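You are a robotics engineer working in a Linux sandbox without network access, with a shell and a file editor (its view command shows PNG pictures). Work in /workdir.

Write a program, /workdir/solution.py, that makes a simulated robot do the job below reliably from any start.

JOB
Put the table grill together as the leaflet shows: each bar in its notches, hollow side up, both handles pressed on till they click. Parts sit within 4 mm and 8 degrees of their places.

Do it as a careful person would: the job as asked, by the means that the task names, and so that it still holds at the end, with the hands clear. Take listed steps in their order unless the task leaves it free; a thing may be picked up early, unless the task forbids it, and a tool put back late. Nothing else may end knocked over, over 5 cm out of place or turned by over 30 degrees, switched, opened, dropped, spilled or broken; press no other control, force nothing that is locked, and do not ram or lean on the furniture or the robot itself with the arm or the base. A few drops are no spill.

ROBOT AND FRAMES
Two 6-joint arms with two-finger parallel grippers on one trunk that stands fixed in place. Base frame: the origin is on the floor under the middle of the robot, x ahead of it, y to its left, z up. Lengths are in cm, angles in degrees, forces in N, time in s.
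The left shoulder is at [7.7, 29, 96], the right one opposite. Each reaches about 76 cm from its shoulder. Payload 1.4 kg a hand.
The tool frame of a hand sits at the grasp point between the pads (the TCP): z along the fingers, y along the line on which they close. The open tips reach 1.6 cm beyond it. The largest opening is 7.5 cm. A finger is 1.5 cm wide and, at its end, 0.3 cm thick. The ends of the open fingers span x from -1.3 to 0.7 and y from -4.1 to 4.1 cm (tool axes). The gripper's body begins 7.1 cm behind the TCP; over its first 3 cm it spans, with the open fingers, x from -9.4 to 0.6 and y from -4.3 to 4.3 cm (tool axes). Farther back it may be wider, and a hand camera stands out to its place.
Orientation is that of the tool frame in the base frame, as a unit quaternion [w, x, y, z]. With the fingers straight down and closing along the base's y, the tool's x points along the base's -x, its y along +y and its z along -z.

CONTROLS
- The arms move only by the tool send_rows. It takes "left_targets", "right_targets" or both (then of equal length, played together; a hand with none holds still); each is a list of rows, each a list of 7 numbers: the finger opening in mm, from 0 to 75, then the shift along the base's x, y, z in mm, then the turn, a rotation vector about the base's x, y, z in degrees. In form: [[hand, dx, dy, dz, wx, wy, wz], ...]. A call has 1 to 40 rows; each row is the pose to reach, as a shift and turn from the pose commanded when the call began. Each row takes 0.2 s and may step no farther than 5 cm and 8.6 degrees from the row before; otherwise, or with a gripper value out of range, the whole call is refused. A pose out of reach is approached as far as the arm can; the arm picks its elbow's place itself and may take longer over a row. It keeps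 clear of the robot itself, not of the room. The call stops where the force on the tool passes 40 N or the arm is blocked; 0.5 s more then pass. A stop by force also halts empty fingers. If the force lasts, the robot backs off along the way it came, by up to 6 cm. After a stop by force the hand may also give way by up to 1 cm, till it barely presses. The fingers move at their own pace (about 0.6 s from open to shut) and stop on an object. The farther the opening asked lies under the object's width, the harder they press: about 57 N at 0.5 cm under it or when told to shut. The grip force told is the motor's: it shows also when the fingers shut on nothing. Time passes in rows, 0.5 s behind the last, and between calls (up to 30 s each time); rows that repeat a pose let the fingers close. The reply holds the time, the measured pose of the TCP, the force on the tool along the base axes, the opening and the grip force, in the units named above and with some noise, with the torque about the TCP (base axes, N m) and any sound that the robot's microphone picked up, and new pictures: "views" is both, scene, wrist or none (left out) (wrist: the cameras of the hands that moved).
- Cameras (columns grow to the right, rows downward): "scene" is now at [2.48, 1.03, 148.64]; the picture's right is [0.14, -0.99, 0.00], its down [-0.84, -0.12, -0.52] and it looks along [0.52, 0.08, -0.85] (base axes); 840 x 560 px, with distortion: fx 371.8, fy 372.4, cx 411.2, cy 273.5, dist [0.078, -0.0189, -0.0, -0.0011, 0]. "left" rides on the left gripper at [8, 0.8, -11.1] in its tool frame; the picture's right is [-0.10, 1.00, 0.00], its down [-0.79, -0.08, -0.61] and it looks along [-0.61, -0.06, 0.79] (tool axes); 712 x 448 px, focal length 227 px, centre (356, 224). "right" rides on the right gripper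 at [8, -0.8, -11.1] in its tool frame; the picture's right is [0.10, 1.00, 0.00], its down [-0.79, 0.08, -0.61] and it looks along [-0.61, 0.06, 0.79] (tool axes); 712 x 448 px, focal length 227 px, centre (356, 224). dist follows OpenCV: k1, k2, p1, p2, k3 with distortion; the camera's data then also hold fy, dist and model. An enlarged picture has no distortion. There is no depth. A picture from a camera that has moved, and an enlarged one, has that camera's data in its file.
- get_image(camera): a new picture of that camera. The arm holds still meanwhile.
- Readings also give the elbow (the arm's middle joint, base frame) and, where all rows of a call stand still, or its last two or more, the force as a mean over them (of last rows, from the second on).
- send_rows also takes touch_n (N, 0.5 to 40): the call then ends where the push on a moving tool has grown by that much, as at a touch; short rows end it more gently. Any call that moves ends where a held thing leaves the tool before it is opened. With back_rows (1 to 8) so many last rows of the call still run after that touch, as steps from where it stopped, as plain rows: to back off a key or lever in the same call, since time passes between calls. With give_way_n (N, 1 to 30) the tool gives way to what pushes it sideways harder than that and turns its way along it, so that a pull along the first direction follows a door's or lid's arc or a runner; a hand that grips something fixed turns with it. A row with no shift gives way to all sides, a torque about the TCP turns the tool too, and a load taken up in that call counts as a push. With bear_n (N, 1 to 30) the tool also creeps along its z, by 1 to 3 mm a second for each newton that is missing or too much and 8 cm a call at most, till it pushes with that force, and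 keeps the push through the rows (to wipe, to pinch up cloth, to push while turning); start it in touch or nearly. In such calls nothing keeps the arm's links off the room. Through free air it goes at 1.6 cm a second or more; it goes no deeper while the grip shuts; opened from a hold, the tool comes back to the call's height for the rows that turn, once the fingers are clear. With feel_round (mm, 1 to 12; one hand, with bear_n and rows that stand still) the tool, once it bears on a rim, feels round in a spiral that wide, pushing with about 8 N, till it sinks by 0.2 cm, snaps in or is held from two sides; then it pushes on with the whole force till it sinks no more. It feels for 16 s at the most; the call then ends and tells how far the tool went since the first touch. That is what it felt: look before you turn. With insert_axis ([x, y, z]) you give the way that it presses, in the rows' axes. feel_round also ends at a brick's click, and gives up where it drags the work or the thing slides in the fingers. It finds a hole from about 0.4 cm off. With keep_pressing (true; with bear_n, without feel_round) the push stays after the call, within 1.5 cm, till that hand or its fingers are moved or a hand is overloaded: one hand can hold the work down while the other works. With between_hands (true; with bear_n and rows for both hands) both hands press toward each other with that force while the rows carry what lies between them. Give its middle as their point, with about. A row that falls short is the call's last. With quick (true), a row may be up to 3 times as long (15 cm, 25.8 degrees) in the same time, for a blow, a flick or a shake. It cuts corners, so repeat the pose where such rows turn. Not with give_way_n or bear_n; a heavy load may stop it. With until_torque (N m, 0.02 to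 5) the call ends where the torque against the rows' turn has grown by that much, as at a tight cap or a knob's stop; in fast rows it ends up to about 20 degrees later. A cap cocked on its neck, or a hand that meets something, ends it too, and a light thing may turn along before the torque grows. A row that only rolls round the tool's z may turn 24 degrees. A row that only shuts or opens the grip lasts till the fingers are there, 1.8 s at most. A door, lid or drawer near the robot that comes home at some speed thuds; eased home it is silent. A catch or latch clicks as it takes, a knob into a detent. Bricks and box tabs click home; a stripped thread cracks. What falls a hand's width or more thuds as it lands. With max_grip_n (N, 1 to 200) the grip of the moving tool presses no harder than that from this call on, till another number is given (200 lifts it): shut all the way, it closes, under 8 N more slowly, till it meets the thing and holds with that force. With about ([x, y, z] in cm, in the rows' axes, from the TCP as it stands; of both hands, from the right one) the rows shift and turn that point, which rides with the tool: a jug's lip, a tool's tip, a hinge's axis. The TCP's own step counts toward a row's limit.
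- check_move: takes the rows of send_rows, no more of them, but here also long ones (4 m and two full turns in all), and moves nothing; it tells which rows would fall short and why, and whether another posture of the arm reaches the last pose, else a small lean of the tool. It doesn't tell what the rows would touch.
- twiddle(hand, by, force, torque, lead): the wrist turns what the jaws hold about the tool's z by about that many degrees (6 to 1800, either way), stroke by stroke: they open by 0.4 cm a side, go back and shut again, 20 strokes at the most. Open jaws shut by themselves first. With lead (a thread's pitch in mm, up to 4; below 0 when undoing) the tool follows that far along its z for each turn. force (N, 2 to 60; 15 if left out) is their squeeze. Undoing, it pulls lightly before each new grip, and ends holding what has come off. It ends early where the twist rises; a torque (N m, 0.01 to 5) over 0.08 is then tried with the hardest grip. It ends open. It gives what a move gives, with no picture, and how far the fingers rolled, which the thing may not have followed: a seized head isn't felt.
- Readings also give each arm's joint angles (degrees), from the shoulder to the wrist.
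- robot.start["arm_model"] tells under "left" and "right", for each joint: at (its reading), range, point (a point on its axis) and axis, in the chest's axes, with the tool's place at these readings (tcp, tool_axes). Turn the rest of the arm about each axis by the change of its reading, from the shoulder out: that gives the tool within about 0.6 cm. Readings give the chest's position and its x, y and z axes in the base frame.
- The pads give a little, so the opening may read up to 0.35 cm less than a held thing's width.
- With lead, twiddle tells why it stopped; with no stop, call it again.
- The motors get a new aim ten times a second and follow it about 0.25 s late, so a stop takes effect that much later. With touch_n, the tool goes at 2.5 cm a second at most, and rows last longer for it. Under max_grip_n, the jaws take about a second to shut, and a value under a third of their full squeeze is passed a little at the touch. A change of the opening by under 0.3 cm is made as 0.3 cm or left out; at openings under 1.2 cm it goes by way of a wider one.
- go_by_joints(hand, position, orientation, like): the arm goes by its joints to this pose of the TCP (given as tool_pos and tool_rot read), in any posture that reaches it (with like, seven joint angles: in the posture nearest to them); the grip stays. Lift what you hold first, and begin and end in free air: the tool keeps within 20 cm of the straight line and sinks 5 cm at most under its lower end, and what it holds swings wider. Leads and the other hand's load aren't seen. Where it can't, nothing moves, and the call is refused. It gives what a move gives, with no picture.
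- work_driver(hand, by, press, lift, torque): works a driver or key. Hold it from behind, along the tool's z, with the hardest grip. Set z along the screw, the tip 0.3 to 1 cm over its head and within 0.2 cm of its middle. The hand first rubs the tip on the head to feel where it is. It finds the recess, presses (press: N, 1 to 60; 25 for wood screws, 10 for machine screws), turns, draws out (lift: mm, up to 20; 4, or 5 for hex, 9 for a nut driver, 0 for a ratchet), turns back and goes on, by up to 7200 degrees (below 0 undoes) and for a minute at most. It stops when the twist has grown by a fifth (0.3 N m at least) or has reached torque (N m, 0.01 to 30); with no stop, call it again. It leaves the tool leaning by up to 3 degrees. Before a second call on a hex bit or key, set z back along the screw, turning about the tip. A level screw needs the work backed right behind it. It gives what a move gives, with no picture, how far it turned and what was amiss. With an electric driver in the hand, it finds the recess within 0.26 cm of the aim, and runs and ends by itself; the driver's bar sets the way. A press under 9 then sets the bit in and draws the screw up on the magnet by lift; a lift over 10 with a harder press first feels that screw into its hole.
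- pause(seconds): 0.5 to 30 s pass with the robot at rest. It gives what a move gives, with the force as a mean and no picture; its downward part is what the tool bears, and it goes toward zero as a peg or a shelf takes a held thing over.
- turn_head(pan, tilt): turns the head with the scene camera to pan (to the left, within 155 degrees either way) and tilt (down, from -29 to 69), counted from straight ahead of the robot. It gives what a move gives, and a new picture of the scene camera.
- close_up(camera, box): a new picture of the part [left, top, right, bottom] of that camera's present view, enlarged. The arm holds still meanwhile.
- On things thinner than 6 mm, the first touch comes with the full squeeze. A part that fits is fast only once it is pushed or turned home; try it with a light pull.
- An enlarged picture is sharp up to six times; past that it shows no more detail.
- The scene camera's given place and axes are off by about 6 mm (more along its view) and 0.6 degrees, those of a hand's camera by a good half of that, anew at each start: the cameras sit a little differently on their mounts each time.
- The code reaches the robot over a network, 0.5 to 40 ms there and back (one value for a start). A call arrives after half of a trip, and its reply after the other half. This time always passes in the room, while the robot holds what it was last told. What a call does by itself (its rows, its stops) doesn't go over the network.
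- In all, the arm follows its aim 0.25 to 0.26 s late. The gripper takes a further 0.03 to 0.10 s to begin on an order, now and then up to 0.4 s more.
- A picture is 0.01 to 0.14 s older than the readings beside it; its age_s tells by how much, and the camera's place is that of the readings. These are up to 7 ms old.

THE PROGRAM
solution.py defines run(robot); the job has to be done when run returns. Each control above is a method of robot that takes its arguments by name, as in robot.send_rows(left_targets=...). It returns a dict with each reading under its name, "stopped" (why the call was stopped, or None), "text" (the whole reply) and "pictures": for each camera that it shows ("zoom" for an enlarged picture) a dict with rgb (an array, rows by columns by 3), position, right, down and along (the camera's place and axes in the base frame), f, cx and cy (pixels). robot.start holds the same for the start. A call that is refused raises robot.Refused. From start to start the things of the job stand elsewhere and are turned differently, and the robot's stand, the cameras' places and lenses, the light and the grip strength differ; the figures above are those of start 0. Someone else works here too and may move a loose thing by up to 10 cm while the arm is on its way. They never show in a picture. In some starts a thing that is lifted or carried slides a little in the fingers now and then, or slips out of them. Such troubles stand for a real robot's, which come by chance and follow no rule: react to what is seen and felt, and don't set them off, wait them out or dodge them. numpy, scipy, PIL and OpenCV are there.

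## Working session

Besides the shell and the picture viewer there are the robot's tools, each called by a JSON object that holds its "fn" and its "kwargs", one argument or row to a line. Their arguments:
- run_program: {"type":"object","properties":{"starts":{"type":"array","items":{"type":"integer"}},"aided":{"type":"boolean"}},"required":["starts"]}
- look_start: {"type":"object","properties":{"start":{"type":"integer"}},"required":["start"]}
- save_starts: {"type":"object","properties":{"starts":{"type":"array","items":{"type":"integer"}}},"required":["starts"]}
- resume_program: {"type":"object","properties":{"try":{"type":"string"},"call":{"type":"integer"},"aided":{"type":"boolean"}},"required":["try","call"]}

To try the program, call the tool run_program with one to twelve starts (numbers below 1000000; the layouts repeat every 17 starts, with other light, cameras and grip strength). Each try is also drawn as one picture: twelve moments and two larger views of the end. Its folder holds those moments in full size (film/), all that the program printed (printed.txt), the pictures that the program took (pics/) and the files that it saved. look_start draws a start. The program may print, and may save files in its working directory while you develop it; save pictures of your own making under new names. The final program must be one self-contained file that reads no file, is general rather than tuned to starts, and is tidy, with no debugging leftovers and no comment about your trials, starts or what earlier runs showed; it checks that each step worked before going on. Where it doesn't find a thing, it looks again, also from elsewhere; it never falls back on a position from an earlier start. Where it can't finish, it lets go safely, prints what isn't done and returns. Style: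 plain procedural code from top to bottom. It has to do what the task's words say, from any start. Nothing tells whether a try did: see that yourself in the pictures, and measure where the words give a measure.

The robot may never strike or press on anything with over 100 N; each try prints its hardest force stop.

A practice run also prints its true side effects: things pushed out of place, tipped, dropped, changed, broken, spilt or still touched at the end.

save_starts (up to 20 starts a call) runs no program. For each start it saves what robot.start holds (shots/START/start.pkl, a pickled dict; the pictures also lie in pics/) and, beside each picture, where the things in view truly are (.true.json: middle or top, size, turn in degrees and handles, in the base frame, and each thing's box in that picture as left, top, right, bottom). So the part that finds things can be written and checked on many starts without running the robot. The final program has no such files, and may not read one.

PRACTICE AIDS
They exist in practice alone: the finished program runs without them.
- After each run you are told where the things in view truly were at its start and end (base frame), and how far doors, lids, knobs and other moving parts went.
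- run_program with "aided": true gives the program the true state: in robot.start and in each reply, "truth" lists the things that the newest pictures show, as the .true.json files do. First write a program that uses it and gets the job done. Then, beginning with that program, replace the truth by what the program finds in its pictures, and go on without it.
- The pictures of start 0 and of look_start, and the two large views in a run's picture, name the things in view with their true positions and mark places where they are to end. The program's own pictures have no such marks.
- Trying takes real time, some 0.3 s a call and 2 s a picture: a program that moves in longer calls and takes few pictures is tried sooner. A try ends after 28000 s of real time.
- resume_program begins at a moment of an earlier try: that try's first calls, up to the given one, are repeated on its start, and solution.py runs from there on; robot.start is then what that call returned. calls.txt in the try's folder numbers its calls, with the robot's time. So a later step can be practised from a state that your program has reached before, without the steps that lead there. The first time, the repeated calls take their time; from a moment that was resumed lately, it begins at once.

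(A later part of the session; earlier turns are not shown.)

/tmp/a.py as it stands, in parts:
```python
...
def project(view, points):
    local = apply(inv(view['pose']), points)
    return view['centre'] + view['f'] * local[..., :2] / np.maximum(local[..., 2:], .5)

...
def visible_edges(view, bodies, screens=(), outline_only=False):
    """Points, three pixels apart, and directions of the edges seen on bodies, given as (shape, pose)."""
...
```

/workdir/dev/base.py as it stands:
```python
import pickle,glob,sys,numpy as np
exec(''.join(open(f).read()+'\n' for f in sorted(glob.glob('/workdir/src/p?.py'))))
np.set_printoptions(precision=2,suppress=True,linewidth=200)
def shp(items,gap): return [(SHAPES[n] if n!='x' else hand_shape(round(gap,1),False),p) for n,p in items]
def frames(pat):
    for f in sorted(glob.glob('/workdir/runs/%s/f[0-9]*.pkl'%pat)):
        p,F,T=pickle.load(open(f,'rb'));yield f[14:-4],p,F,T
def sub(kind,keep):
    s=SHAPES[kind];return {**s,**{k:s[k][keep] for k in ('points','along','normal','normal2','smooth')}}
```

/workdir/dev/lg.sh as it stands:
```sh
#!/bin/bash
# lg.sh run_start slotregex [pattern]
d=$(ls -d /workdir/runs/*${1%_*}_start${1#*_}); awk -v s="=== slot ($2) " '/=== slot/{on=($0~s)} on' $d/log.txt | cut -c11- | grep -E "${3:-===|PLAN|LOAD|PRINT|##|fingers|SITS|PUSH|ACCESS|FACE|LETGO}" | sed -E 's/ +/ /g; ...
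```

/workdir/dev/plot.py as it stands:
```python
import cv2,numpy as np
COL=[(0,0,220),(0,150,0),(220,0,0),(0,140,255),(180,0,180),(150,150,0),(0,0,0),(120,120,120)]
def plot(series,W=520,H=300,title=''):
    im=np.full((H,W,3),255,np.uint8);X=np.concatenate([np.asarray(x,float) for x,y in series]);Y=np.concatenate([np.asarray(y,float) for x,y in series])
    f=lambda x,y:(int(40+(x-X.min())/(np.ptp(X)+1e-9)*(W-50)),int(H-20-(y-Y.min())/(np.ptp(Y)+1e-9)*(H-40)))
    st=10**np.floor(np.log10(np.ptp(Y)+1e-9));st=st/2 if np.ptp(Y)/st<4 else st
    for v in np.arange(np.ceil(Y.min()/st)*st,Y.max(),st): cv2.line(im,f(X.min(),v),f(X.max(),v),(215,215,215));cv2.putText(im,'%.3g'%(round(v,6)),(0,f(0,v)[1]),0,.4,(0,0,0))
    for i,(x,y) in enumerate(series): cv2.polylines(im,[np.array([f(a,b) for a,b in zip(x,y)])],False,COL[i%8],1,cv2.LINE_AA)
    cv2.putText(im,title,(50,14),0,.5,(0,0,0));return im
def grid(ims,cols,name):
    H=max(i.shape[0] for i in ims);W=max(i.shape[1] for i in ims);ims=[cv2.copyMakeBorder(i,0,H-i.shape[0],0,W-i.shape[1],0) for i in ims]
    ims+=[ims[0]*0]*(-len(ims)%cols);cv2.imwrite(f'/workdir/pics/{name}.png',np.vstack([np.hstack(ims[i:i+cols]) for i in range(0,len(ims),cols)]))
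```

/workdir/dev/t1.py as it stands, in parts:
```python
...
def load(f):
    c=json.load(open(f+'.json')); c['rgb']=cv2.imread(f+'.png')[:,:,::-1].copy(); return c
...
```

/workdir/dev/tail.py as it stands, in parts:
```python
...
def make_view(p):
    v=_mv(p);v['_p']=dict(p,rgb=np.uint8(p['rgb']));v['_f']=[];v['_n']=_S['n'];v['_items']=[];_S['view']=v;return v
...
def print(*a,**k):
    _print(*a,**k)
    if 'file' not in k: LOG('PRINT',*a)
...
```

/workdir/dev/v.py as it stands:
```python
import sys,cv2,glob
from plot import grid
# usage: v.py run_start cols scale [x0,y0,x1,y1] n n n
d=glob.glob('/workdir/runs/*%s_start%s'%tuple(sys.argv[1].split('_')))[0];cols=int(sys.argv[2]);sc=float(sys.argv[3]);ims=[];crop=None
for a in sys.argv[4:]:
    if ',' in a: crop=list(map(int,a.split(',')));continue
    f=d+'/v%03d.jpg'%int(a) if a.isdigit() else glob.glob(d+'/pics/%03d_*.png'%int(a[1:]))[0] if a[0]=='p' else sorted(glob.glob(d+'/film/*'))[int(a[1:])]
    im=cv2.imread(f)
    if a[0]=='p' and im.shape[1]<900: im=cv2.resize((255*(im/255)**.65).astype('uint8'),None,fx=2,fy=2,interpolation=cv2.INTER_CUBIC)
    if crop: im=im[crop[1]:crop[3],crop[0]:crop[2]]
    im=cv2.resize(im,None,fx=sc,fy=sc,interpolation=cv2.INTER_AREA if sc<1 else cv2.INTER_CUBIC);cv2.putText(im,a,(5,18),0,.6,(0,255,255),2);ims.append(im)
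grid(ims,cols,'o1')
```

```bash
cd /workdir; awk '/=== slot 1/{on=1} on' runs/016_start5/log.txt | cut -c11-200 | sed -E 's/ +/ /g; s/\[ /[/g' | grep -v glide | head -60; cat runs/016_start5/calls.txt | sed -n 50,66p | cut -c1-200
```

```text
=== slot 1 grate call 68
PLAN grate inf
ACCESS 3.3 ['(71.9 -31.1 75.5 y-1 t47 l0)', '(62.4 -31.0 75.6 y-1 t26 l0)'] [('bar', array([56.23, -38.94]))]
PLAN bar 0.3 right (55.5 -37.1 76.4 y-69 t30 l0) (41.5 -34.7 76.5 y-40 t30 l0) stopover
 travel (54.8 -35.2 81.4 y-69 t30 l0) [0.1 0. 0.04 0.01 -0.27 0.03] q [-1. 46. 78. 40. 120. 64.]
 v071 fit grill 13 0.80 1598 [-0.17 -0.17 0. -0.28 0.2 0.37]
 locate [0.11 0.16 -0.04 0.28 -0.2 -0.37] err [-0.26 0.9 -0.08 3.46 -2.19 0.9 0.99 -0.09 0.03]
 v071 fit bar 1 0.74 485 [0.06 -0.06 -0.08 -0.02 -0.42 0.03]
 v071 match x 0.70
 v071 match bar 0.74
 v073 fit grill 13 0.81 1411 [-0.08 -0.07 -0.1 0.05 -0.3 0.03]
 locate [0.04 0.06 0.08 -0.05 0.3 -0.03] err [-0.22 0.78 -0.06 3.89 -2.1 0.95 1.18 -0.04 0.05]
 v073 fit bar 1 0.79 578 [0.01 -0.02 -0.04 -0.04 -0.11 -0.02]
 v073 match x 0.78
 v073 match bar 0.79
 fingers 0 1.95 56.2
 v079 fit grill 12 0.83 805 [-0.03 -0.01 -0.04 -0.1 0.23 0.04]
 locate [0.05 0.02 0.04 0.1 -0.23 -0.04] err [-0.22 0.74 -0.08 3.77 -2.2 1.02 1.14 -0.05 0.04]
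 v079 fit bar 1 0.79 518 [0.03 -0. 0.03 -1.47 -0.13 0.36]
 v079 match bar 0.71
 LOAD 79 est [-7.91 -38.87 3.48] est-true [0.22 -0.17 -0.12] yaw 20/20 tilt 1/1 slid 0.1 2
 ## 80 stopped in row 7 (right hand): the held thing left the tool; the commanded pose is now the measured one
 LETGO bar [56.09 -39.07 87.52]
PRINT the bar slipped out of the fingers
 travel (21.2 -58.8 101.1 y-66 t11 l2) [-0.01 -0.16 0.01 -0.17 0.08 -0.04] q [-65. 10. 85. 70. 90. 0.]
 v086 fit grill 2 0.79 1622 [-0.03 -0.12 -0.45 0.34 0.07 -0.02]
 v086 fit grill 2 0.79 1622 [0.24 0.07 -0.45 0.34 0.06 1.08]
 v086 fit grill 2 0.34 1522 [0.9 0.48 0.26 -1.01 -4.23 4.27]
table gri(63,-0,1) han(45,-5,64) cup(45,-30,3) han(44,5,161) gut(36,-1,1) gra(77,-31,154) bar(47,26,176) bar(46,-20,0) bar(45,21,-2) bar(47,-24,2) bar(44,33,12) bar(55,-38,96) 
=== slot 1 grate call 86
PLAN grate inf
ACCESS 3.3 ['(71.8 -31.2 75.4 y-1 t46 l0)', '(62.4 -31.1 75.6 y-1 t26 l0)'] [('bar', array([54.92, -38.49]))]
PLAN bar 0.3 right (54.7 -36.5 76.4 y-84 t30 l0) (41.1 -35.3 76.5 y-20 t30 l0) stopover
 travel (54.5 -34.5 81.4 y-84 t30 l0) [0.22 0.03 0.13 0.12 -0.57 -0.07] q [0. 50. 70. 52. 122. 82.]
 v089 fit grill 13 0.62 1521 [0.18 0.31 0.12 -0.27 -0.14 -0.02]
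 locate [-0.19 -0.28 -0.18 0.27 0.14 0.02] err [-0.34 0.76 0.02 3.71 -2.47 0.87 1.01 -0.31 -0.06]
 v089 fit bar 1 0.40 471 [0.92 -0.19 -0.02 -0.04 -0.2 0.57]
 v089 match x 0.21
PRINT the bar is no longer where it was
 travel (21.1 -59.0 101.0 y-66 t10 l3) [0.06 0.05 0.02 -0.03 -0.07 0.07] q [-65. 10. 85. 70. 90. -0.]
 v095 fit grill 2 0.80 1622 [0.1 0.21 -0.29 0.35 -0.06 0.02]
 v095 fit grill 2 0.80 1630 [0.1 0.03 -0.29 0.37 -0.07 1.12]
 v095 fit grill 2 0.38 1470 [2.11 -0.25 1.54 0.79 0.99 -1.67]
table gri(63,0,1) han(45,-5,66) cup(45,-29,-2) gut(36,-0,1) han(44,5,161) gra(77,-31,154) bar(47,27,176) bar(46,-19,0) bar(45,21,-2) bar(47,-23,2) bar(44,34,12) bar(55,-38,96) 
=== slot 1 grate call 95
PLAN grate inf
ACCESS 3.3 ['(71.9 -31.0 75.4 y-1 t47 l0)', '(62.5 -30.9 75.5 y-1 t26 l0)'] [('bar', array([54.96, -37.66]))]
PLAN bar 0.3 right (54.8 -35.7 76.4 y-84 t30 l0) (41.5 -34.7 76.5 y-40 t30 l0) stopover
 travel (54.6 -33.7 81.4 y-84 t30 l0) [0.07 0.03 -0.01 0.12 -0.09 0. ] q [2. 50. 69. 54. 123. 84.]
 v098 fit grill 13 0.64 1641 [-0.14 -0.24 -0.06 0.06 -0.02 -0.04]
 locate [0.14 0.24 0.07 -0.06 0.02 0.04] err [-0.26 0.76 -0.05 3.81 -2.41 0.91 1.15 -0.12 -0.02]
 v098 fit bar 1 0.44 499 [0.98 -0.03 -0.02 -0.07 -0.33 0.63]
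 v098 match x 0.47
 v098 match bar 0.45
PRINT the bar is no longer where it was
 travel (21.2 -58.8 101.0 y-66 t10 l3) [-0.01 -0.02 0.05 -0.11 -0.07 0.03] q [-65. 10. 85. 70. 90. 0.]
 v104 fit grill 2 0.80 1776 [-0.07 -0.1 -0.38 0.39 0.09 -0.02]
 v104 fit grill 2 0.79 1785 [0.28 0.19 -0.38 0.4 0.09 1.12]
 v104 fit grill 2 0.28 853 [-1.59 0.92 1.84 -0.11 -0.46 3.96]
 v104 fit grill 2 0.40 1420 [3.21 0.1 0.69 1.49 0.82 -0.23]
50 84.7 s get_image
51 86.2 s send_rows
52 87.8 s send_rows
53 89.1 s send_rows
54 90.4 s send_rows
55 91.8 s send_rows
56 93.1 s send_rows
57 94.5 s send_rows
58 95.6 s send_rows
59 98.0 s send_rows
60 99.1 s send_rows
61 102.7 s send_rows
62 102.7 s get_image
63 107.5 s send_rows
64 110.7 s send_rows
65 111.4 s go_by_joints
66 112.4 s turn_head
```

```bash
cd /workdir/dev; python v.py 016_5 2 .8 300,100,1100,700 89 98 p89 p79; grep -n "^7[6-9]\|^8[0-2]" ../runs/016_start5/calls.txt; awk '/=== slot 0/{on=1} /=== slot 1/{on=0} on' ../runs/016_start5/log.txt | cut -c11-200 | sed -E 's/ +/ /g; s/\[ /[/g' | grep -E "glide|LOAD|LOWER|fingers" | cut -c1-140
```

```text
76:76 131.0 s send_rows
77:77 132.1 s send_rows
78:78 134.1 s send_rows
79:79 134.1 s get_image
80:80 136.8 s send_rows
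81:81 141.4 s send_rows
82:82 142.1 s send_rows
 glide [1.88 -0.49 -2.02] left [0.24 0.07 0.13] want [0.88 5.69 -5.57 -1.05 1.08 0.85] short [-0.03 0.23 -0.62 0.09 0.07 -0.14]
 glide [0.71 0.18 0. ] left [-0.08 0.02 -0.38] want [0. 0.45 0. -2.27 0.39 -0.21] short [0. 0.41 0. -0.12 0.1 0.09]
 glide [-0.82 -0.05 -2.54] left [0.03 0. 0.09] want [0. 2.57 0. 0. 0. 0. ] short [0. -0.08 -0.02 0.02 0.01 0. ]
 fingers 0 4.95 55.3
 glide [-0. -0. 2.5] left [-0.25 -0.02 -0.03] want [0. -3.05 0. 2.63 0. 0. ] short [0. -0.11 0. 0.7 -0. 0. ]
 LOAD 18 est [2.49 33.53 3.87] est-true [-0.05 0.11 0.17] yaw -6/-7 tilt 1/1 slid 0.1 0
 glide [0.08 0.15 -1.36] left [0.13 -0.14 -0.09] want [-0.17 0.26 2.67 -3.06 0. 0. ] short [0.06 0.12 0.14 -0.64 0. -0. ]
 glide [-0.19 0.12 -1.1 ] left [-0.11 0.07 -0.66] want [0. 1.13 0. 0. 0. 0. ] short [0. 0.71 -0.06 0.05 0. 0. ]
 fingers 7 6.95 0.1
 glide [-0.02 0.01 2.5 ] left [-0.05 0.03 -0.02] want [0. -0.95 -3.9 4.64 0. 0. ] short [0. 0.04 -0.08 0.24 0.01 0. ]
 glide [1.53 0.11 -2.13] left [0.12 0.1 0.2 ] want [-1.08 4.14 -2.52 -2.13 -0.85 -0.36] short [-0.05 0.11 -0.58 0.23 -0.13 0.23]
 glide [0.2 0.19 0.17] left [0.01 -0. -0.03] want [0. 0. 0. -0.77 0. 0.22] short [0. -0.03 0.15 -0.21 0. -0.17]
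 glide [-0.25 -0.21 -2.35] left [0.05 0.01 0.16] want [0. 2.31 0. 0. 0. 0. ] short [0. -0.03 -0.24 0.16 0.1 -0.01]
 fingers 0 4.95 56.0
 glide [-0.01 -0.01 2.5 ] left [0.06 0.05 0.47] want [0. -1.4 -3.05 4.26 0. 0. ] short [0. -0.4 -0.15 0.14 0. 0. ]
 LOAD 43 est [-6.21 3.94 13.76] est-true [0.07 -0.03 0.16] yaw -0/0 tilt 0/0 slid 0.1 1
 LOAD 45 est [-0.1 -0.65 12.87] est-true [0.16 -0.01 0.07] yaw -1/-1 tilt 1/0 slid 0.0 0
 glide [0.1 0.65 0.25] left [0. -0.08 -0.01] want [0.5 0. 0. -1.09 0. -0.65] short [-0.05 -0.03 0.05 0.05 0. -0.04]
 glide [0.11 -0. -4.83] left [0.06 0.01 -0.04] want [0. 2.28 6.8 -9.3 0.19 -0.02] short [0. -0.03 0.3 -0.51 0.07 -0.01]
 glide [0.16 0.11 0.12] left [0.13 0.08 0.15] want [0. 0. 0. -0.5 0. 0. ] short [0. 0. -0.16 -0.21 0.02 0. ]
 glide [0.14 0.07 0.1 ] left [0.02 0.02 0.01] want [0. 0. 0. -0.43 0. -0.16] short [0. 0. 0. -0.06 0. 0.04]
 LOAD 50 est [0.24 0.58 8.54] est-true [0.08 0.03 0.14] yaw 1/0 tilt 1/1 slid 0.0 0
 glide [-0.03 -0.45 -0.16] left [-0.09 -0.02 -0.06] want [-0.36 0. 0. 0.69 0. 0.51] short [0.01 0. 0. 0.26 0. 0.21]
 glide [-0.43 -0.27 -1.95] left [0.14 0.08 0.47] want [0. 1.82 0. 0. 0. 0. ] short [0. -0.32 -0.23 0.1 0. -0.1 ]
 glide [0.38 0.26 0.26] left [0.16 0.08 0.06] want [0. 0. 0. -1.17 0. 0.18] short [0. 0. 0.13 -0.66 0. -0.22]
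 glide [0.17 0.09 0.12] left [-0.07 -0.05 -0.03] want [0. 0. 0. -0.51 0. -0.21] short [0. 0. -0.05 0.27 0. -0.01]
 glide [-0.22 -0.14 -0.93] left [0.04 0.02 0.18] want [0. 0.87 0. 0. 0. 0. ] short [0. -0.14 -0.08 0.11 0. -0. ]
 glide [0.15 0.1 0.1 ] left [-0.12 -0.08 -0.1 ] want [0. 0. 0. -0.47 0. 0. ] short [0. 0. 0.04 0.33 0. 0. ]
 glide [-0.09 -0.06 -0.06] left [-0.08 -0.05 -0.08] want [0. 0. 0. 0.28 0. 0. ] short [0. 0. 0.06 0.16 0. 0. ]
 glide [-0.16 -0.1 -0.64] left [-0.05 -0.03 -0.26] want [0. 0.6 0. 0. 0. 0. ] short [0. 0.35 -0.21 0.14 0. -0. ]
 LOWER True pan [0. 0.] [0.09 0.09 0.14 -0.13 0.33 -0.16]
 fingers 7 6.95 0.0
 glide [-0.12 -0.08 9.31] left [0.03 0.04 0.29] want [0. -6.36 -8.48 13.86 0. -0.08] short [0. -0.67 0.89 -0.75 0.01 0.32]Traceback (most recent call last):
  File "/workdir/dev/v.py", line 7, in <module>
    f=d+'/v%03d.jpg'%int(a) if a.isdigit() else glob.glob(d+'/pics/%03d_*.png'%int(a[1:]))[0] if a[0]=='p' else sorted(glob.glob(d+'/film/*'))[int(a[1:])]
                                                ~~~~~~~~~~~~~~~~~~~~~~~~~~~~~~~~~~~~~~~~~~^^^
IndexError: list index out of range
```

View /workdir/pics/o1.png

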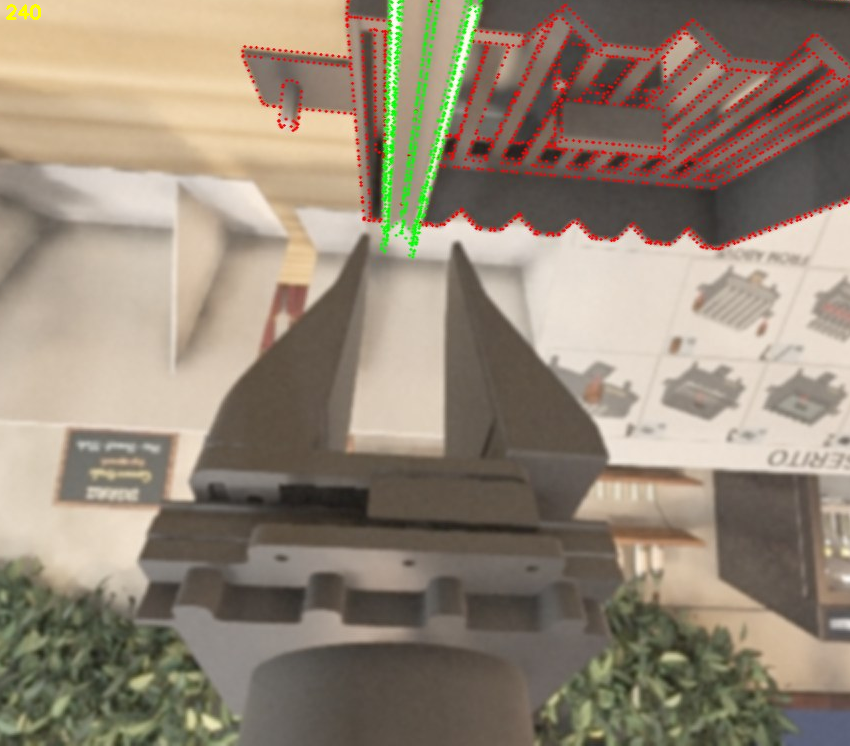

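```bash
cd /workdir/dev; ls ../runs/016_start5/pics | tail -8; python v.py 016_5 2 .8 300,0,1100,600 89 98; python - <<'E'
import pickle
p,F,T=pickle.load(open('/workdir/runs/016_start5/f089.pkl','rb'))
print([t for t in T if t['name']=='grill bar'][-1])
E
```

```text
158_right.json
158_right.png
163_scene.json
163_scene.png
164_zoom.json
164_zoom.png
165_zoom.json
165_zoom.png
{'name': 'grill bar', 'centre': [56.3, -38.8, 75.0], 'size': [2.0, 19.0, 2.1], 'yaw': 5.0, 'tilt': 180, 'foot_top_z': [74.0, 76.1]}
```

View /workdir/pics/o1.png

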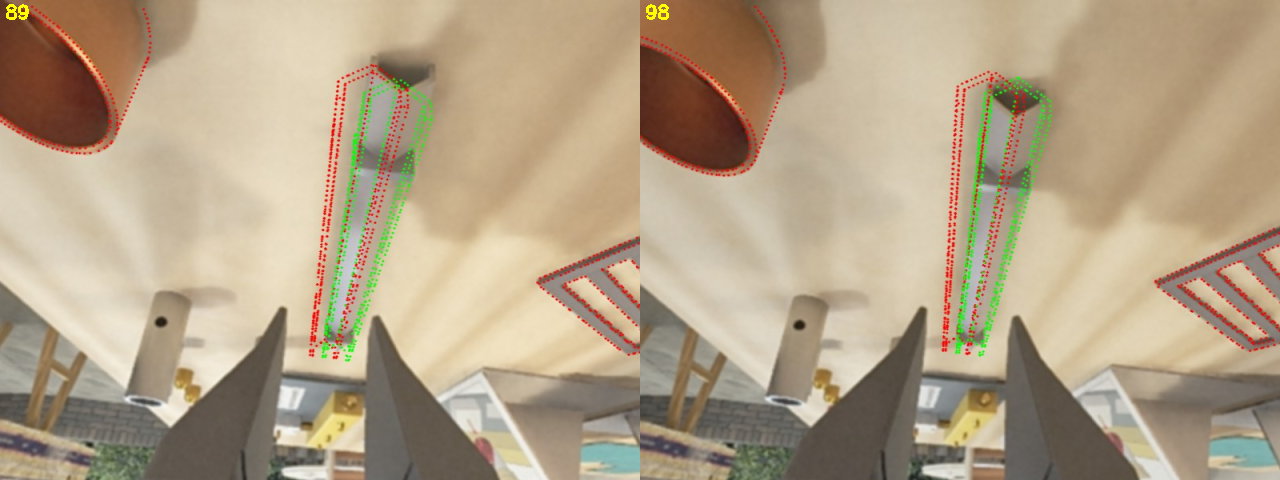

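```bash
cd /workdir; grep -n -B4 "left the tool" runs/*/log.txt | grep -v "PRINT" | sed -E 's/ +/ /g; s/\[ /[/g; s/log.txt//' | cut -c6-150; echo; grep -h "LOAD" runs/01[46]*/log.txt | awk '{ if ($(NF-1)>=0.4 || $NF>=4) print}' | sed -E 's/ +/ /g; s/\[ /[/g' | cut -c1-120
```

```text
009_start1/-45- 117 67 v040 fit pan 1 0.53 326 [-0.23 0.32 -0.37 2. 4.28 -7.39]
009_start1/-46- 120 69 glide [-0.04 0.13 -2.9 -0.63 -2.88 7.92] -> [-0.59 1.02 -2.64 0.69 3.04 0.36] dq [2.41 -0.55 4.99 -9.22 7.62 6.6 ]
009_start1/-47- 123 70 glide [-0.59 1.02 -2.64 0.69 3.04 0.36] -> [-0.55 1. -2.54 0.63 3.06 0.2 ] dq [0.05 0.03 0.21 -0.2 0.19 0.1 ]
009_start1/-48- 126 72 glide [-0.55 1. -2.54 0.63 3.06 0.2 ] -> [-0.56 0.94 -2.49 0.91 2.87 0.35] dq [-0.2 0.01 0.02 0.03 -0.49 -0. ]
009_start1/:49: 128 73 ## 44 stopped in row 3 (left hand): the held thing left the tool; the commanded pose is now the measured one

010_start0/-175- 267 175 glide [0.28 -0.14 0.16 -0.53 -0.41 0.05] -> [-0.05 -0.13 0.13 -0.14 0.01 -0.46] dq [-0.31 0.03 0.06 -0.73 0.06 0.2 ]
010_start0/-176- 268 176 glide [-0.05 -0.13 -2.27 -0.14 0.01 -0.46] -> [0.11 -0.18 -0.19 -0.56 -0.94 -0.02] dq [-0.08 3.99 0.11 -2.96 -0.48 -0.4 
010_start0/-177- 271 178 glide [0.11 -0.18 -0.19 -0.56 -0.94 -0.02] -> [0.12 -0.15 -0.16 -0.53 -0.91 0.02] dq [0.04 0.05 0.01 -0.1 -0.01 0. ]
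010_start0/-178- 273 179 fingers 0 0.23 57.2
010_start0/:179: 276 181 ## 121 stopped in row 5 (left hand): the held thing left the tool; the commanded pose is now the measured one

011_start1/-29- 72 50 glide [0.13 0.14 0.07] left [-0.1 0.02 -0.03] want [0. 0. 0. -0.39 0.24 -0.47] short [0. -0.02 -0.03 0.3 0.13 -0.07]
011_start1/-30- 74 51 glide [-0.1 0.02 -2.17] left [-0.24 -0.09 -0.27] want [0. 2.74 0. -2.06 0.14 0. ] short [0. 0.2 -0.02 0.51 -0.15 0. ]
011_start1/-31- 76 53 glide [-0.24 -0.09 -0.12] left [-0.15 0.02 -0.07] want [0. 0. 0. 0.67 -0.15 0. ] short [0. 0. 0. 0.37 0.15 0. ]
011_start1/-32- 78 54 fingers 0 4.91 57.1
011_start1/:33: 81 56 ## 29 stopped in row 7 (left hand): the held thing left the tool; the commanded pose is now the measured one

011_start1/-776-1395 814 locate [-0.05 -0.24 -0.01 0.19 -0.19 0.03] err [0.1 0.26 -0.07 0.25 -1.06 -0.13 -0.58 0.59 -0.02]
011_start1/-777-1395 814 v562 fit grate 1 0.81 2317 [0.45 0.03 0.08 0.98 -12.53 -0.12]
011_start1/-778-1395 814 v562 match grate 0.35
011_start1/-779-1395 814 LOAD 562 est [-9.33 -0.08 11.43] est-true [-0.08 -0.02 0.03] yaw -0/0 tilt 13/13
011_start1/:780:1400 817 ## 563 stopped in row 4 (left hand): the held thing left the tool; the commanded pose is now the measured one

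014_start1/-897-1433 858 v481 match handle 0.75
014_start1/-898-1435 860 glide [-0.07 -0.51 0.09] left [-0.03 -0.08 0.01] want [0.63 0. 0. 0. -0.58 0.2 ] short [0.11 0. 0. 0.03 -0.05 -0. ]
014_start1/-899-1437 862 glide [-0.01 -0.08 -2.03] left [-0.06 -0.02 -0.05] want [0.37 3.68 0. -3.14 0.51 0.13] short [0.02 0.11 -0.04 0.1 -0. -0
014_start1/-900-1438 863 fingers 0 2.77 57.3
014_start1/:901:1441 865 ## 485 stopped in row 7 (left hand): the held thing left the tool; the commanded pose is now the measured one

016_start5/-130- 254 134 locate [0.05 0.02 0.04 0.1 -0.23 -0.04] err [-0.22 0.74 -0.08 3.77 -2.2 1.02 1.14 -0.05 0.04]
016_start5/-131- 254 134 v079 fit bar 1 0.79 518 [0.03 -0. 0.03 -1.47 -0.13 0.36]
016_start5/-132- 254 134 v079 match bar 0.71
016_start5/-133- 254 134 LOAD 79 est [-7.91 -38.87 3.48] est-true [0.22 -0.17 -0.12] yaw 20/20 tilt 1/1 slid 0.1 2
016_start5/:134: 256 136 ## 80 stopped in row 7 (right hand): the held thing left the tool; the commanded pose is now the measured one

 60 34 LOAD 20 est [-0.42 -0.06 12.24] est-true [0.03 -0.09 0.04] yaw -1/0 tilt 1/1 slid 0.7 0
 165 95 LOAD 57 est [0.76 0.21 12.63] est-true [0.1 -0.08 0.03] yaw 0/1 tilt 2/2 slid 0.7 2
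 346 193 LOAD 110 est [-5.79 -5.77 14.39] est-true [-0.04 -0.08 0.09] yaw 10/10 tilt 0/0 slid 0.4 0
 412 221 LOAD 129 est [0.34 0.13 12.37] est-true [-0.02 -0.07 0.07] yaw -1/0 tilt 9/9 slid 0.2 7
 599 327 LOAD 186 est [-24.61 -4.74 2.94] est-true [0.01 -0.11 -0.36] yaw -5/-4 tilt 1/1 slid 0.4 2
1326 800 LOAD 454 est [-19.04 -15.56 3.87] est-true [-0.13 0.07 -0.03] yaw 28/33 tilt 85/88 slid 0.3 4
1355 818 LOAD 468 est [-16.8 37.61 3.35] est-true [0.1 0.26 -0.25] yaw -24/-25 tilt 0/1 slid 0.4 0
1483 895 LOAD 513 est [-17.11 37.71 3.35] est-true [0.1 0.26 -0.25] yaw -24/-25 tilt 1/0 slid 0.4 1
1779 1065 LOAD 603 est [-27.67 30.32 3.52] est-true [0.51 0.07 -0.38] yaw 2/-42 tilt 83/88 slid 0.1 5
1803 1075 LOAD 607 est [-0.39 14.63 12.93] est-true [0.11 -0.11 0.03] yaw 41/43 tilt 5/6 slid 0.1 4
1014 611 LOAD 336 est [0.03 -1.68 13.48] est-true [-0.17 -0.08 0.08] yaw 0/0 tilt 5/5 slid 0.3 5
 545 309 LOAD 169 est [-1.27 -8.82 12.25] est-true [-0.62 -0.02 0.35] yaw 1/1 tilt 7/4 slid 0.8 7
 553 313 LOAD 172 est [0.52 -8.81 12. ] est-true [-0.33 -0.01 0.1 ] yaw 0/0 tilt 4/5 slid 0.4 4
 951 586 LOAD 314 est [-15.47 -19.46 3.27] est-true [-0.02 0.04 -0.13] yaw -8/-8 tilt 0/0 slid 0.4 0
1048 649 LOAD 351 est [0.05 1.55 14.86] est-true [-0.1 -0.05 0.16] yaw -1/-1 tilt 2/2 slid 0.3 4
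1266 794 LOAD 437 est [-18.91 7.23 4.33] est-true [-0.56 -0.07 0.23] yaw -6/38 tilt 93/88 slid 0.3 5
1331 843 LOAD 462 est [-17.81 -13.37 3.85] est-true [0.04 -0.07 -0.15] yaw 24/37 tilt 88/88 slid 0.4 1
 341 194 LOAD 111 est [-19.3 -40.31 2.69] est-true [0.25 -0.4 -0.21] yaw 20/2 tilt 7/6 slid 1.4 7
 440 253 LOAD 143 est [-27.18 -6.07 3.99] est-true [0.07 -0.7 0.59] yaw 2/2 tilt 13/1 slid 0.9 12
 461 265 LOAD 151 est [-9.37 0.15 9. ] est-true [-0.03 -0.07 -0.2 ] yaw -0/-1 tilt 6/6 slid 0.7 6
 863 478 LOAD 270 est [0.07 1.53 12.79] est-true [0.09 0.08 -0.11] yaw -0/-1 tilt 4/4 slid 0.4 4
 412 229 LOAD 126 est [-12.15 0.07 7.06] est-true [0.11 0.06 -0.14] yaw 1/40 tilt 3/1 slid 0.4 3
 473 277 LOAD 154 est [-25.41 -2.71 2.74] est-true [-0.09 -0.01 -0.46] yaw 5/5 tilt 2/1 slid 0.4 1
1163 634 LOAD 357 est [-21.28 12.94 3.71] est-true [-0.06 0.24 -0.09] yaw 26/-38 tilt 83/89 slid 0.1 6
1180 645 LOAD 361 est [0.11 -14.13 12.2 ] est-true [0.1 0.02 0.1 ] yaw 20/21 tilt 5/6 slid 0.2 4
1262 700 LOAD 390 est [-25.15 20.87 4.11] est-true [-0.05 0.26 0.11] yaw -17/25 tilt 79/88 slid 0.1 10
```

```bash
cd /workdir; dev/lg.sh 016_7 '2' | cut -c1-130; dev/lg.sh 016_4 '10|11' 'PLAN|LOAD|PUSH|PRINT|##|LOWER|FACE' | cut -c1-130; grep -n -B3 "PRINT the left arm" runs/016_start4/log.txt | sed -E 's/ +/ /g; s/\[ /[/g' | cut -c1-150
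```

```text
=== slot 2 cup call 98
PLAN cup 0.7 right (32.7 -21.6 76.7 y90 t28 l0) (47.6 -5.0 79.7 y0 t28 l0) 
 fingers 0 3.8 59.1
 LOAD 110 est [-25.5 -16.03 4.31] est-true [-0.05 0.37 -0.09] yaw -4/-12 tilt 2/0 slid 0.1 2
 LOAD 113 est [-12.26 -0.02 6.55] est-true [0.29 0.08 -0.15] yaw 0/-8 tilt 1/3 slid 0.0 0
 LOAD 117 est [-9.94 0.29 6.36] est-true [0.31 0.09 -0.14] yaw 4/-4 tilt 1/1 slid 0.0 0
 PUSH 1.5 [47.81 -4.94 77.51] [-0.04 0.01 -0.01] 
 LOAD 122 est [-10.36 0.55 5.8 ] est-true [0.29 0.05 -0.1 ] yaw 4/-4 tilt 1/2 slid 0.0 0
 PUSH 1.5 [47.69 -4.79 77.61] [-0.01 0.01 -0. ] 
 LOAD 133 est [-10.03 0.05 5.9 ] est-true [0.32 0.05 -0.1 ] yaw -1/-9 tilt 1/1 slid 0.0 0
 PUSH 1.5 [47.9 -5.31 77.57] [-0.06 0.01 -0.01] 
 LOAD 144 est [-10.2 0.14 5.71] est-true [0.25 0.04 -0.09] yaw -3/-10 tilt 1/1 slid 0.0 0
 PUSH 1.5 [47.79 -4.97 77.56] [-0.02 0.03 -0. ] 
 LOAD 155 est [-10.3 -0.04 5.65] est-true [0.35 0.06 -0.15] yaw -1/-8 tilt 1/2 slid 0.0 0
 PUSH 1.5 [47.76 -5.19 77.53] [0.02 0.02 0.02] 
PRINT the cup does not go down into its place
 PUSH 1 [32.25 -21.01 73.73] [0. 0. -0.] 
 LETGO cup [32.25 -21.01 73.73]
 fingers 5.6 5.6 0.0
=== slot 2 cup call 171
PLAN cup 0.7 right (32.4 -21.7 76.7 y90 t28 l0) (47.5 -5.0 79.7 y0 t28 l0) 
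 fingers 0 3.75 59.0
 LOAD 185 est [-25.65 -16.42 4.08] est-true [-0. 0.28 -0.12] yaw -3/-7 tilt 1/0 slid 0.1 2
 LOAD 188 est [-11.95 -0.06 6.91] est-true [0.4 0.04 -0.19] yaw -0/-5 tilt 0/2 slid 0.0 0
 LOAD 192 est [-10. 0.27 6.33] est-true [0.35 0.07 -0.17] yaw 1/-3 tilt 1/1 slid 0.0 0
 PUSH 1.5 [47.7 -4.89 77.46] [-0. 0. 0.02] 
 LETGO cup [47.69 -4.88 77.49]
 fingers 5.6 5.65 0.1
 SITS False 197 cup est [-10.27 0.09 5.04] est-true [0.08 0.09 -0.06] yaw 4/-1 tilt 13/12 0.57 0.77
PRINT the cup does not sit as it should
=== slot 2 cup call 203
PLAN cup 1.7 right (47.9 -5.2 80.0 y2 t35 l6) (47.7 -5.2 79.7 y10 t46 l0) 
 fingers 0 3.73 58.7
 LOAD 214 est [-10.37 -0.05 7.85] est-true [-0.12 0.05 0.15] yaw 5/4 tilt 12/11 slid 0.1 0
 LOAD 216 est [-12. -0.24 6.92] est-true [-0.15 0.06 0.12] yaw 10/9 tilt 0/1 slid 0.0 0
 LOAD 219 est [-10.01 0.32 6.32] est-true [-0.06 0.02 0.12] yaw 10/9 tilt 1/2 slid 0.0 0
 PUSH 1.5 [47.84 -5.23 77.04] [-0. -0. -0.] 
 LETGO cup [47.84 -5.23 77.03]
 fingers 5.6 5.62 0.1
 SITS True 225 cup est [-10.24 -0.04 4.78] est-true [0.11 0.06 -0.02] yaw 10/10 tilt 0/0 0.79 0.80
 FACE [42.27 26.32] dome -61 0.66 0.43
PLAN handle 1.0 left (42.1 26.6 76.0 y-61 t-10 l0) (63.8 0.2 83.4 y23 t78 l0) 
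 LOAD 357 est [-21.28 12.94 3.71] est-true [-0.06 0.24 -0.09] yaw 26/-38 tilt 83/89 slid 0.1 6
 LOAD 361 est [0.11 -14.13 12.2 ] est-true [0.1 0.02 0.1 ] yaw 20/21 tilt 5/6 slid 0.2 4
 LOAD 364 est [0.19 -14.52 12.2 ] est-true [0.09 -0.07 0.1 ] yaw 23/24 tilt 1/1 slid 0.0 0
 PUSH 1.5 [64.42 0.41 84.34] [0.01 0. 0.01] 
 LOWER True handle [0. 0.] [0.06 0.02 0.65 -0.08 -0.45 3.86]
 ## 368 None heard: snap
 PUSH 23 [64.43 0.41 84.35] [-0.08 -0.18 -0.69] clicked
 FACE [37.33 34.32] dome -100 0.73 0.50
PLAN handle 0.4 left (37.4 34.6 76.0 y-100 t-15 l0) (62.5 29.5 83.4 y-47 t73 l0) 
 LOAD 390 est [-25.15 20.87 4.11] est-true [-0.05 0.26 0.11] yaw -17/25 tilt 79/88 slid 0.1 10
 LOAD 393 est [-0.25 13.93 13.51] est-true [-0.21 0.33 -0.09] yaw 40/41 tilt 2/10 slid 0.3 1
 LOAD 395 est [0.25 14.38 12.26] est-true [-0.23 0.41 -0.14] yaw 40/42 tilt 1/11 slid 0.0 0
 PUSH 1.5 [62.9 29.06 84.49] [-0. -0. -0.] 
 LOWER True handle [0. 0.] [-0.05 0.04 0.79 0.07 0.56 -0.38]
 PUSH 23 [62.9 29.06 84.49] [-0.02 -0.01 -0.08] 
 ## 402 stopped in row 20 (left hand): the arm was blocked; the commanded pose is now the measured one
PRINT the left arm stopped in row 20 (left hand): the arm was blocked; the commanded pose is now the measured one
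 ## 403 stopped in row 15 (left hand): the arm was blocked; the commanded pose is now the measured one
PRINT the left arm stopped in row 15 (left hand): the arm was blocked; the commanded pose is now the measured one
PRINT the handle does not sit as it should
PLAN handle 0.5 left (62.6 29.7 83.4 y-47 t73 l0) (62.5 29.6 83.4 y-47 t74 l0) 
 LOAD 423 est [0.06 14.31 13.06] est-true [0.06 0.02 0.06] yaw 39/41 tilt 2/2 slid 0.3 2
 LOAD 425 est [-0.09 14.44 13.19] est-true [0.11 0.04 0.09] yaw 40/43 tilt 1/2 slid 0.0 0
 LOAD 427 est [0.15 14.31 12.73] est-true [0.04 0.03 0.03] yaw 40/42 tilt 1/2 slid 0.0 0
 PUSH 1.5 [62.84 29.11 84.38] [-0.01 -0.01 -0. ] 
 LOWER True handle [0. 0.] [-0.05 -0.06 0.68 0.25 0.35 -0.45]
 ## 430 None heard: snap
 PUSH 23 [62.83 29.1 84.38] [-0.04 0.27 -0.79] clicked
778-1296 719 LOWER True handle [0. 0.] [-0.05 0.04 0.79 0.07 0.56 -0.38]
779-1322 725 PUSH 23 [62.9 29.06 84.49] [-0.02 -0.01 -0.08] 
780-1333 730 ## 402 stopped in row 20 (left hand): the arm was blocked; the commanded pose is now the measured one
781:1333 730 PRINT the left arm stopped in row 20 (left hand): the arm was blocked; the commanded pose is now the measured one
782-1344 733 ## 403 stopped in row 15 (left hand): the arm was blocked; the commanded pose is now the measured one
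783:1344 733 PRINT the left arm stopped in row 15 (left hand): the arm was blocked; the commanded pose is now the measured one
```

```bash
cd /workdir/dev; cat > ov.py <<'E'
exec(open('/workdir/dev/base.py').read())
from plot import grid
# ov.py box scale run_start:n ...   raw picture beside overlay
x0,y0,x1,y1=map(int,sys.argv[1].split(','));sc=float(sys.argv[2]);ims=[]
for a in sys.argv[3:]:
    r,n=a.split(':');d='/workdir/runs/%s_start%s'%tuple(r.split('_'))
    p,F,T=pickle.load(open(d+'/f%03d.pkl'%int(n),'rb'));v=make_view(p);f=F[-1];v['pose']=f['cam']
    im=cv2.resize((255*(p['rgb'][y0:y1,x0:x1,::-1]/255)**.6).astype('uint8'),None,fx=sc,fy=sc,interpolation=cv2.INTER_CUBIC);o=im.copy()
    ch=f['out']@inv(f['frame'])
    for u,w in project(v,visible_edges(v,[(s,ch@q) for s,q in shp(f['bodies'],0)],shp(f['screens'],f['gap'] or 7))[:,:3]): cv2.circle(o,(int((u+.5-x0)*sc),int((w+.5-y0)*sc)),1,(0,255,0),-1)
    ims+=[im,o]
grid(ims,4,'o1')
E
python ov.py 290,110,420,270 3 016_4:390 016_4:395 016_7:110 016_7:117
```

```text
(no output)
```

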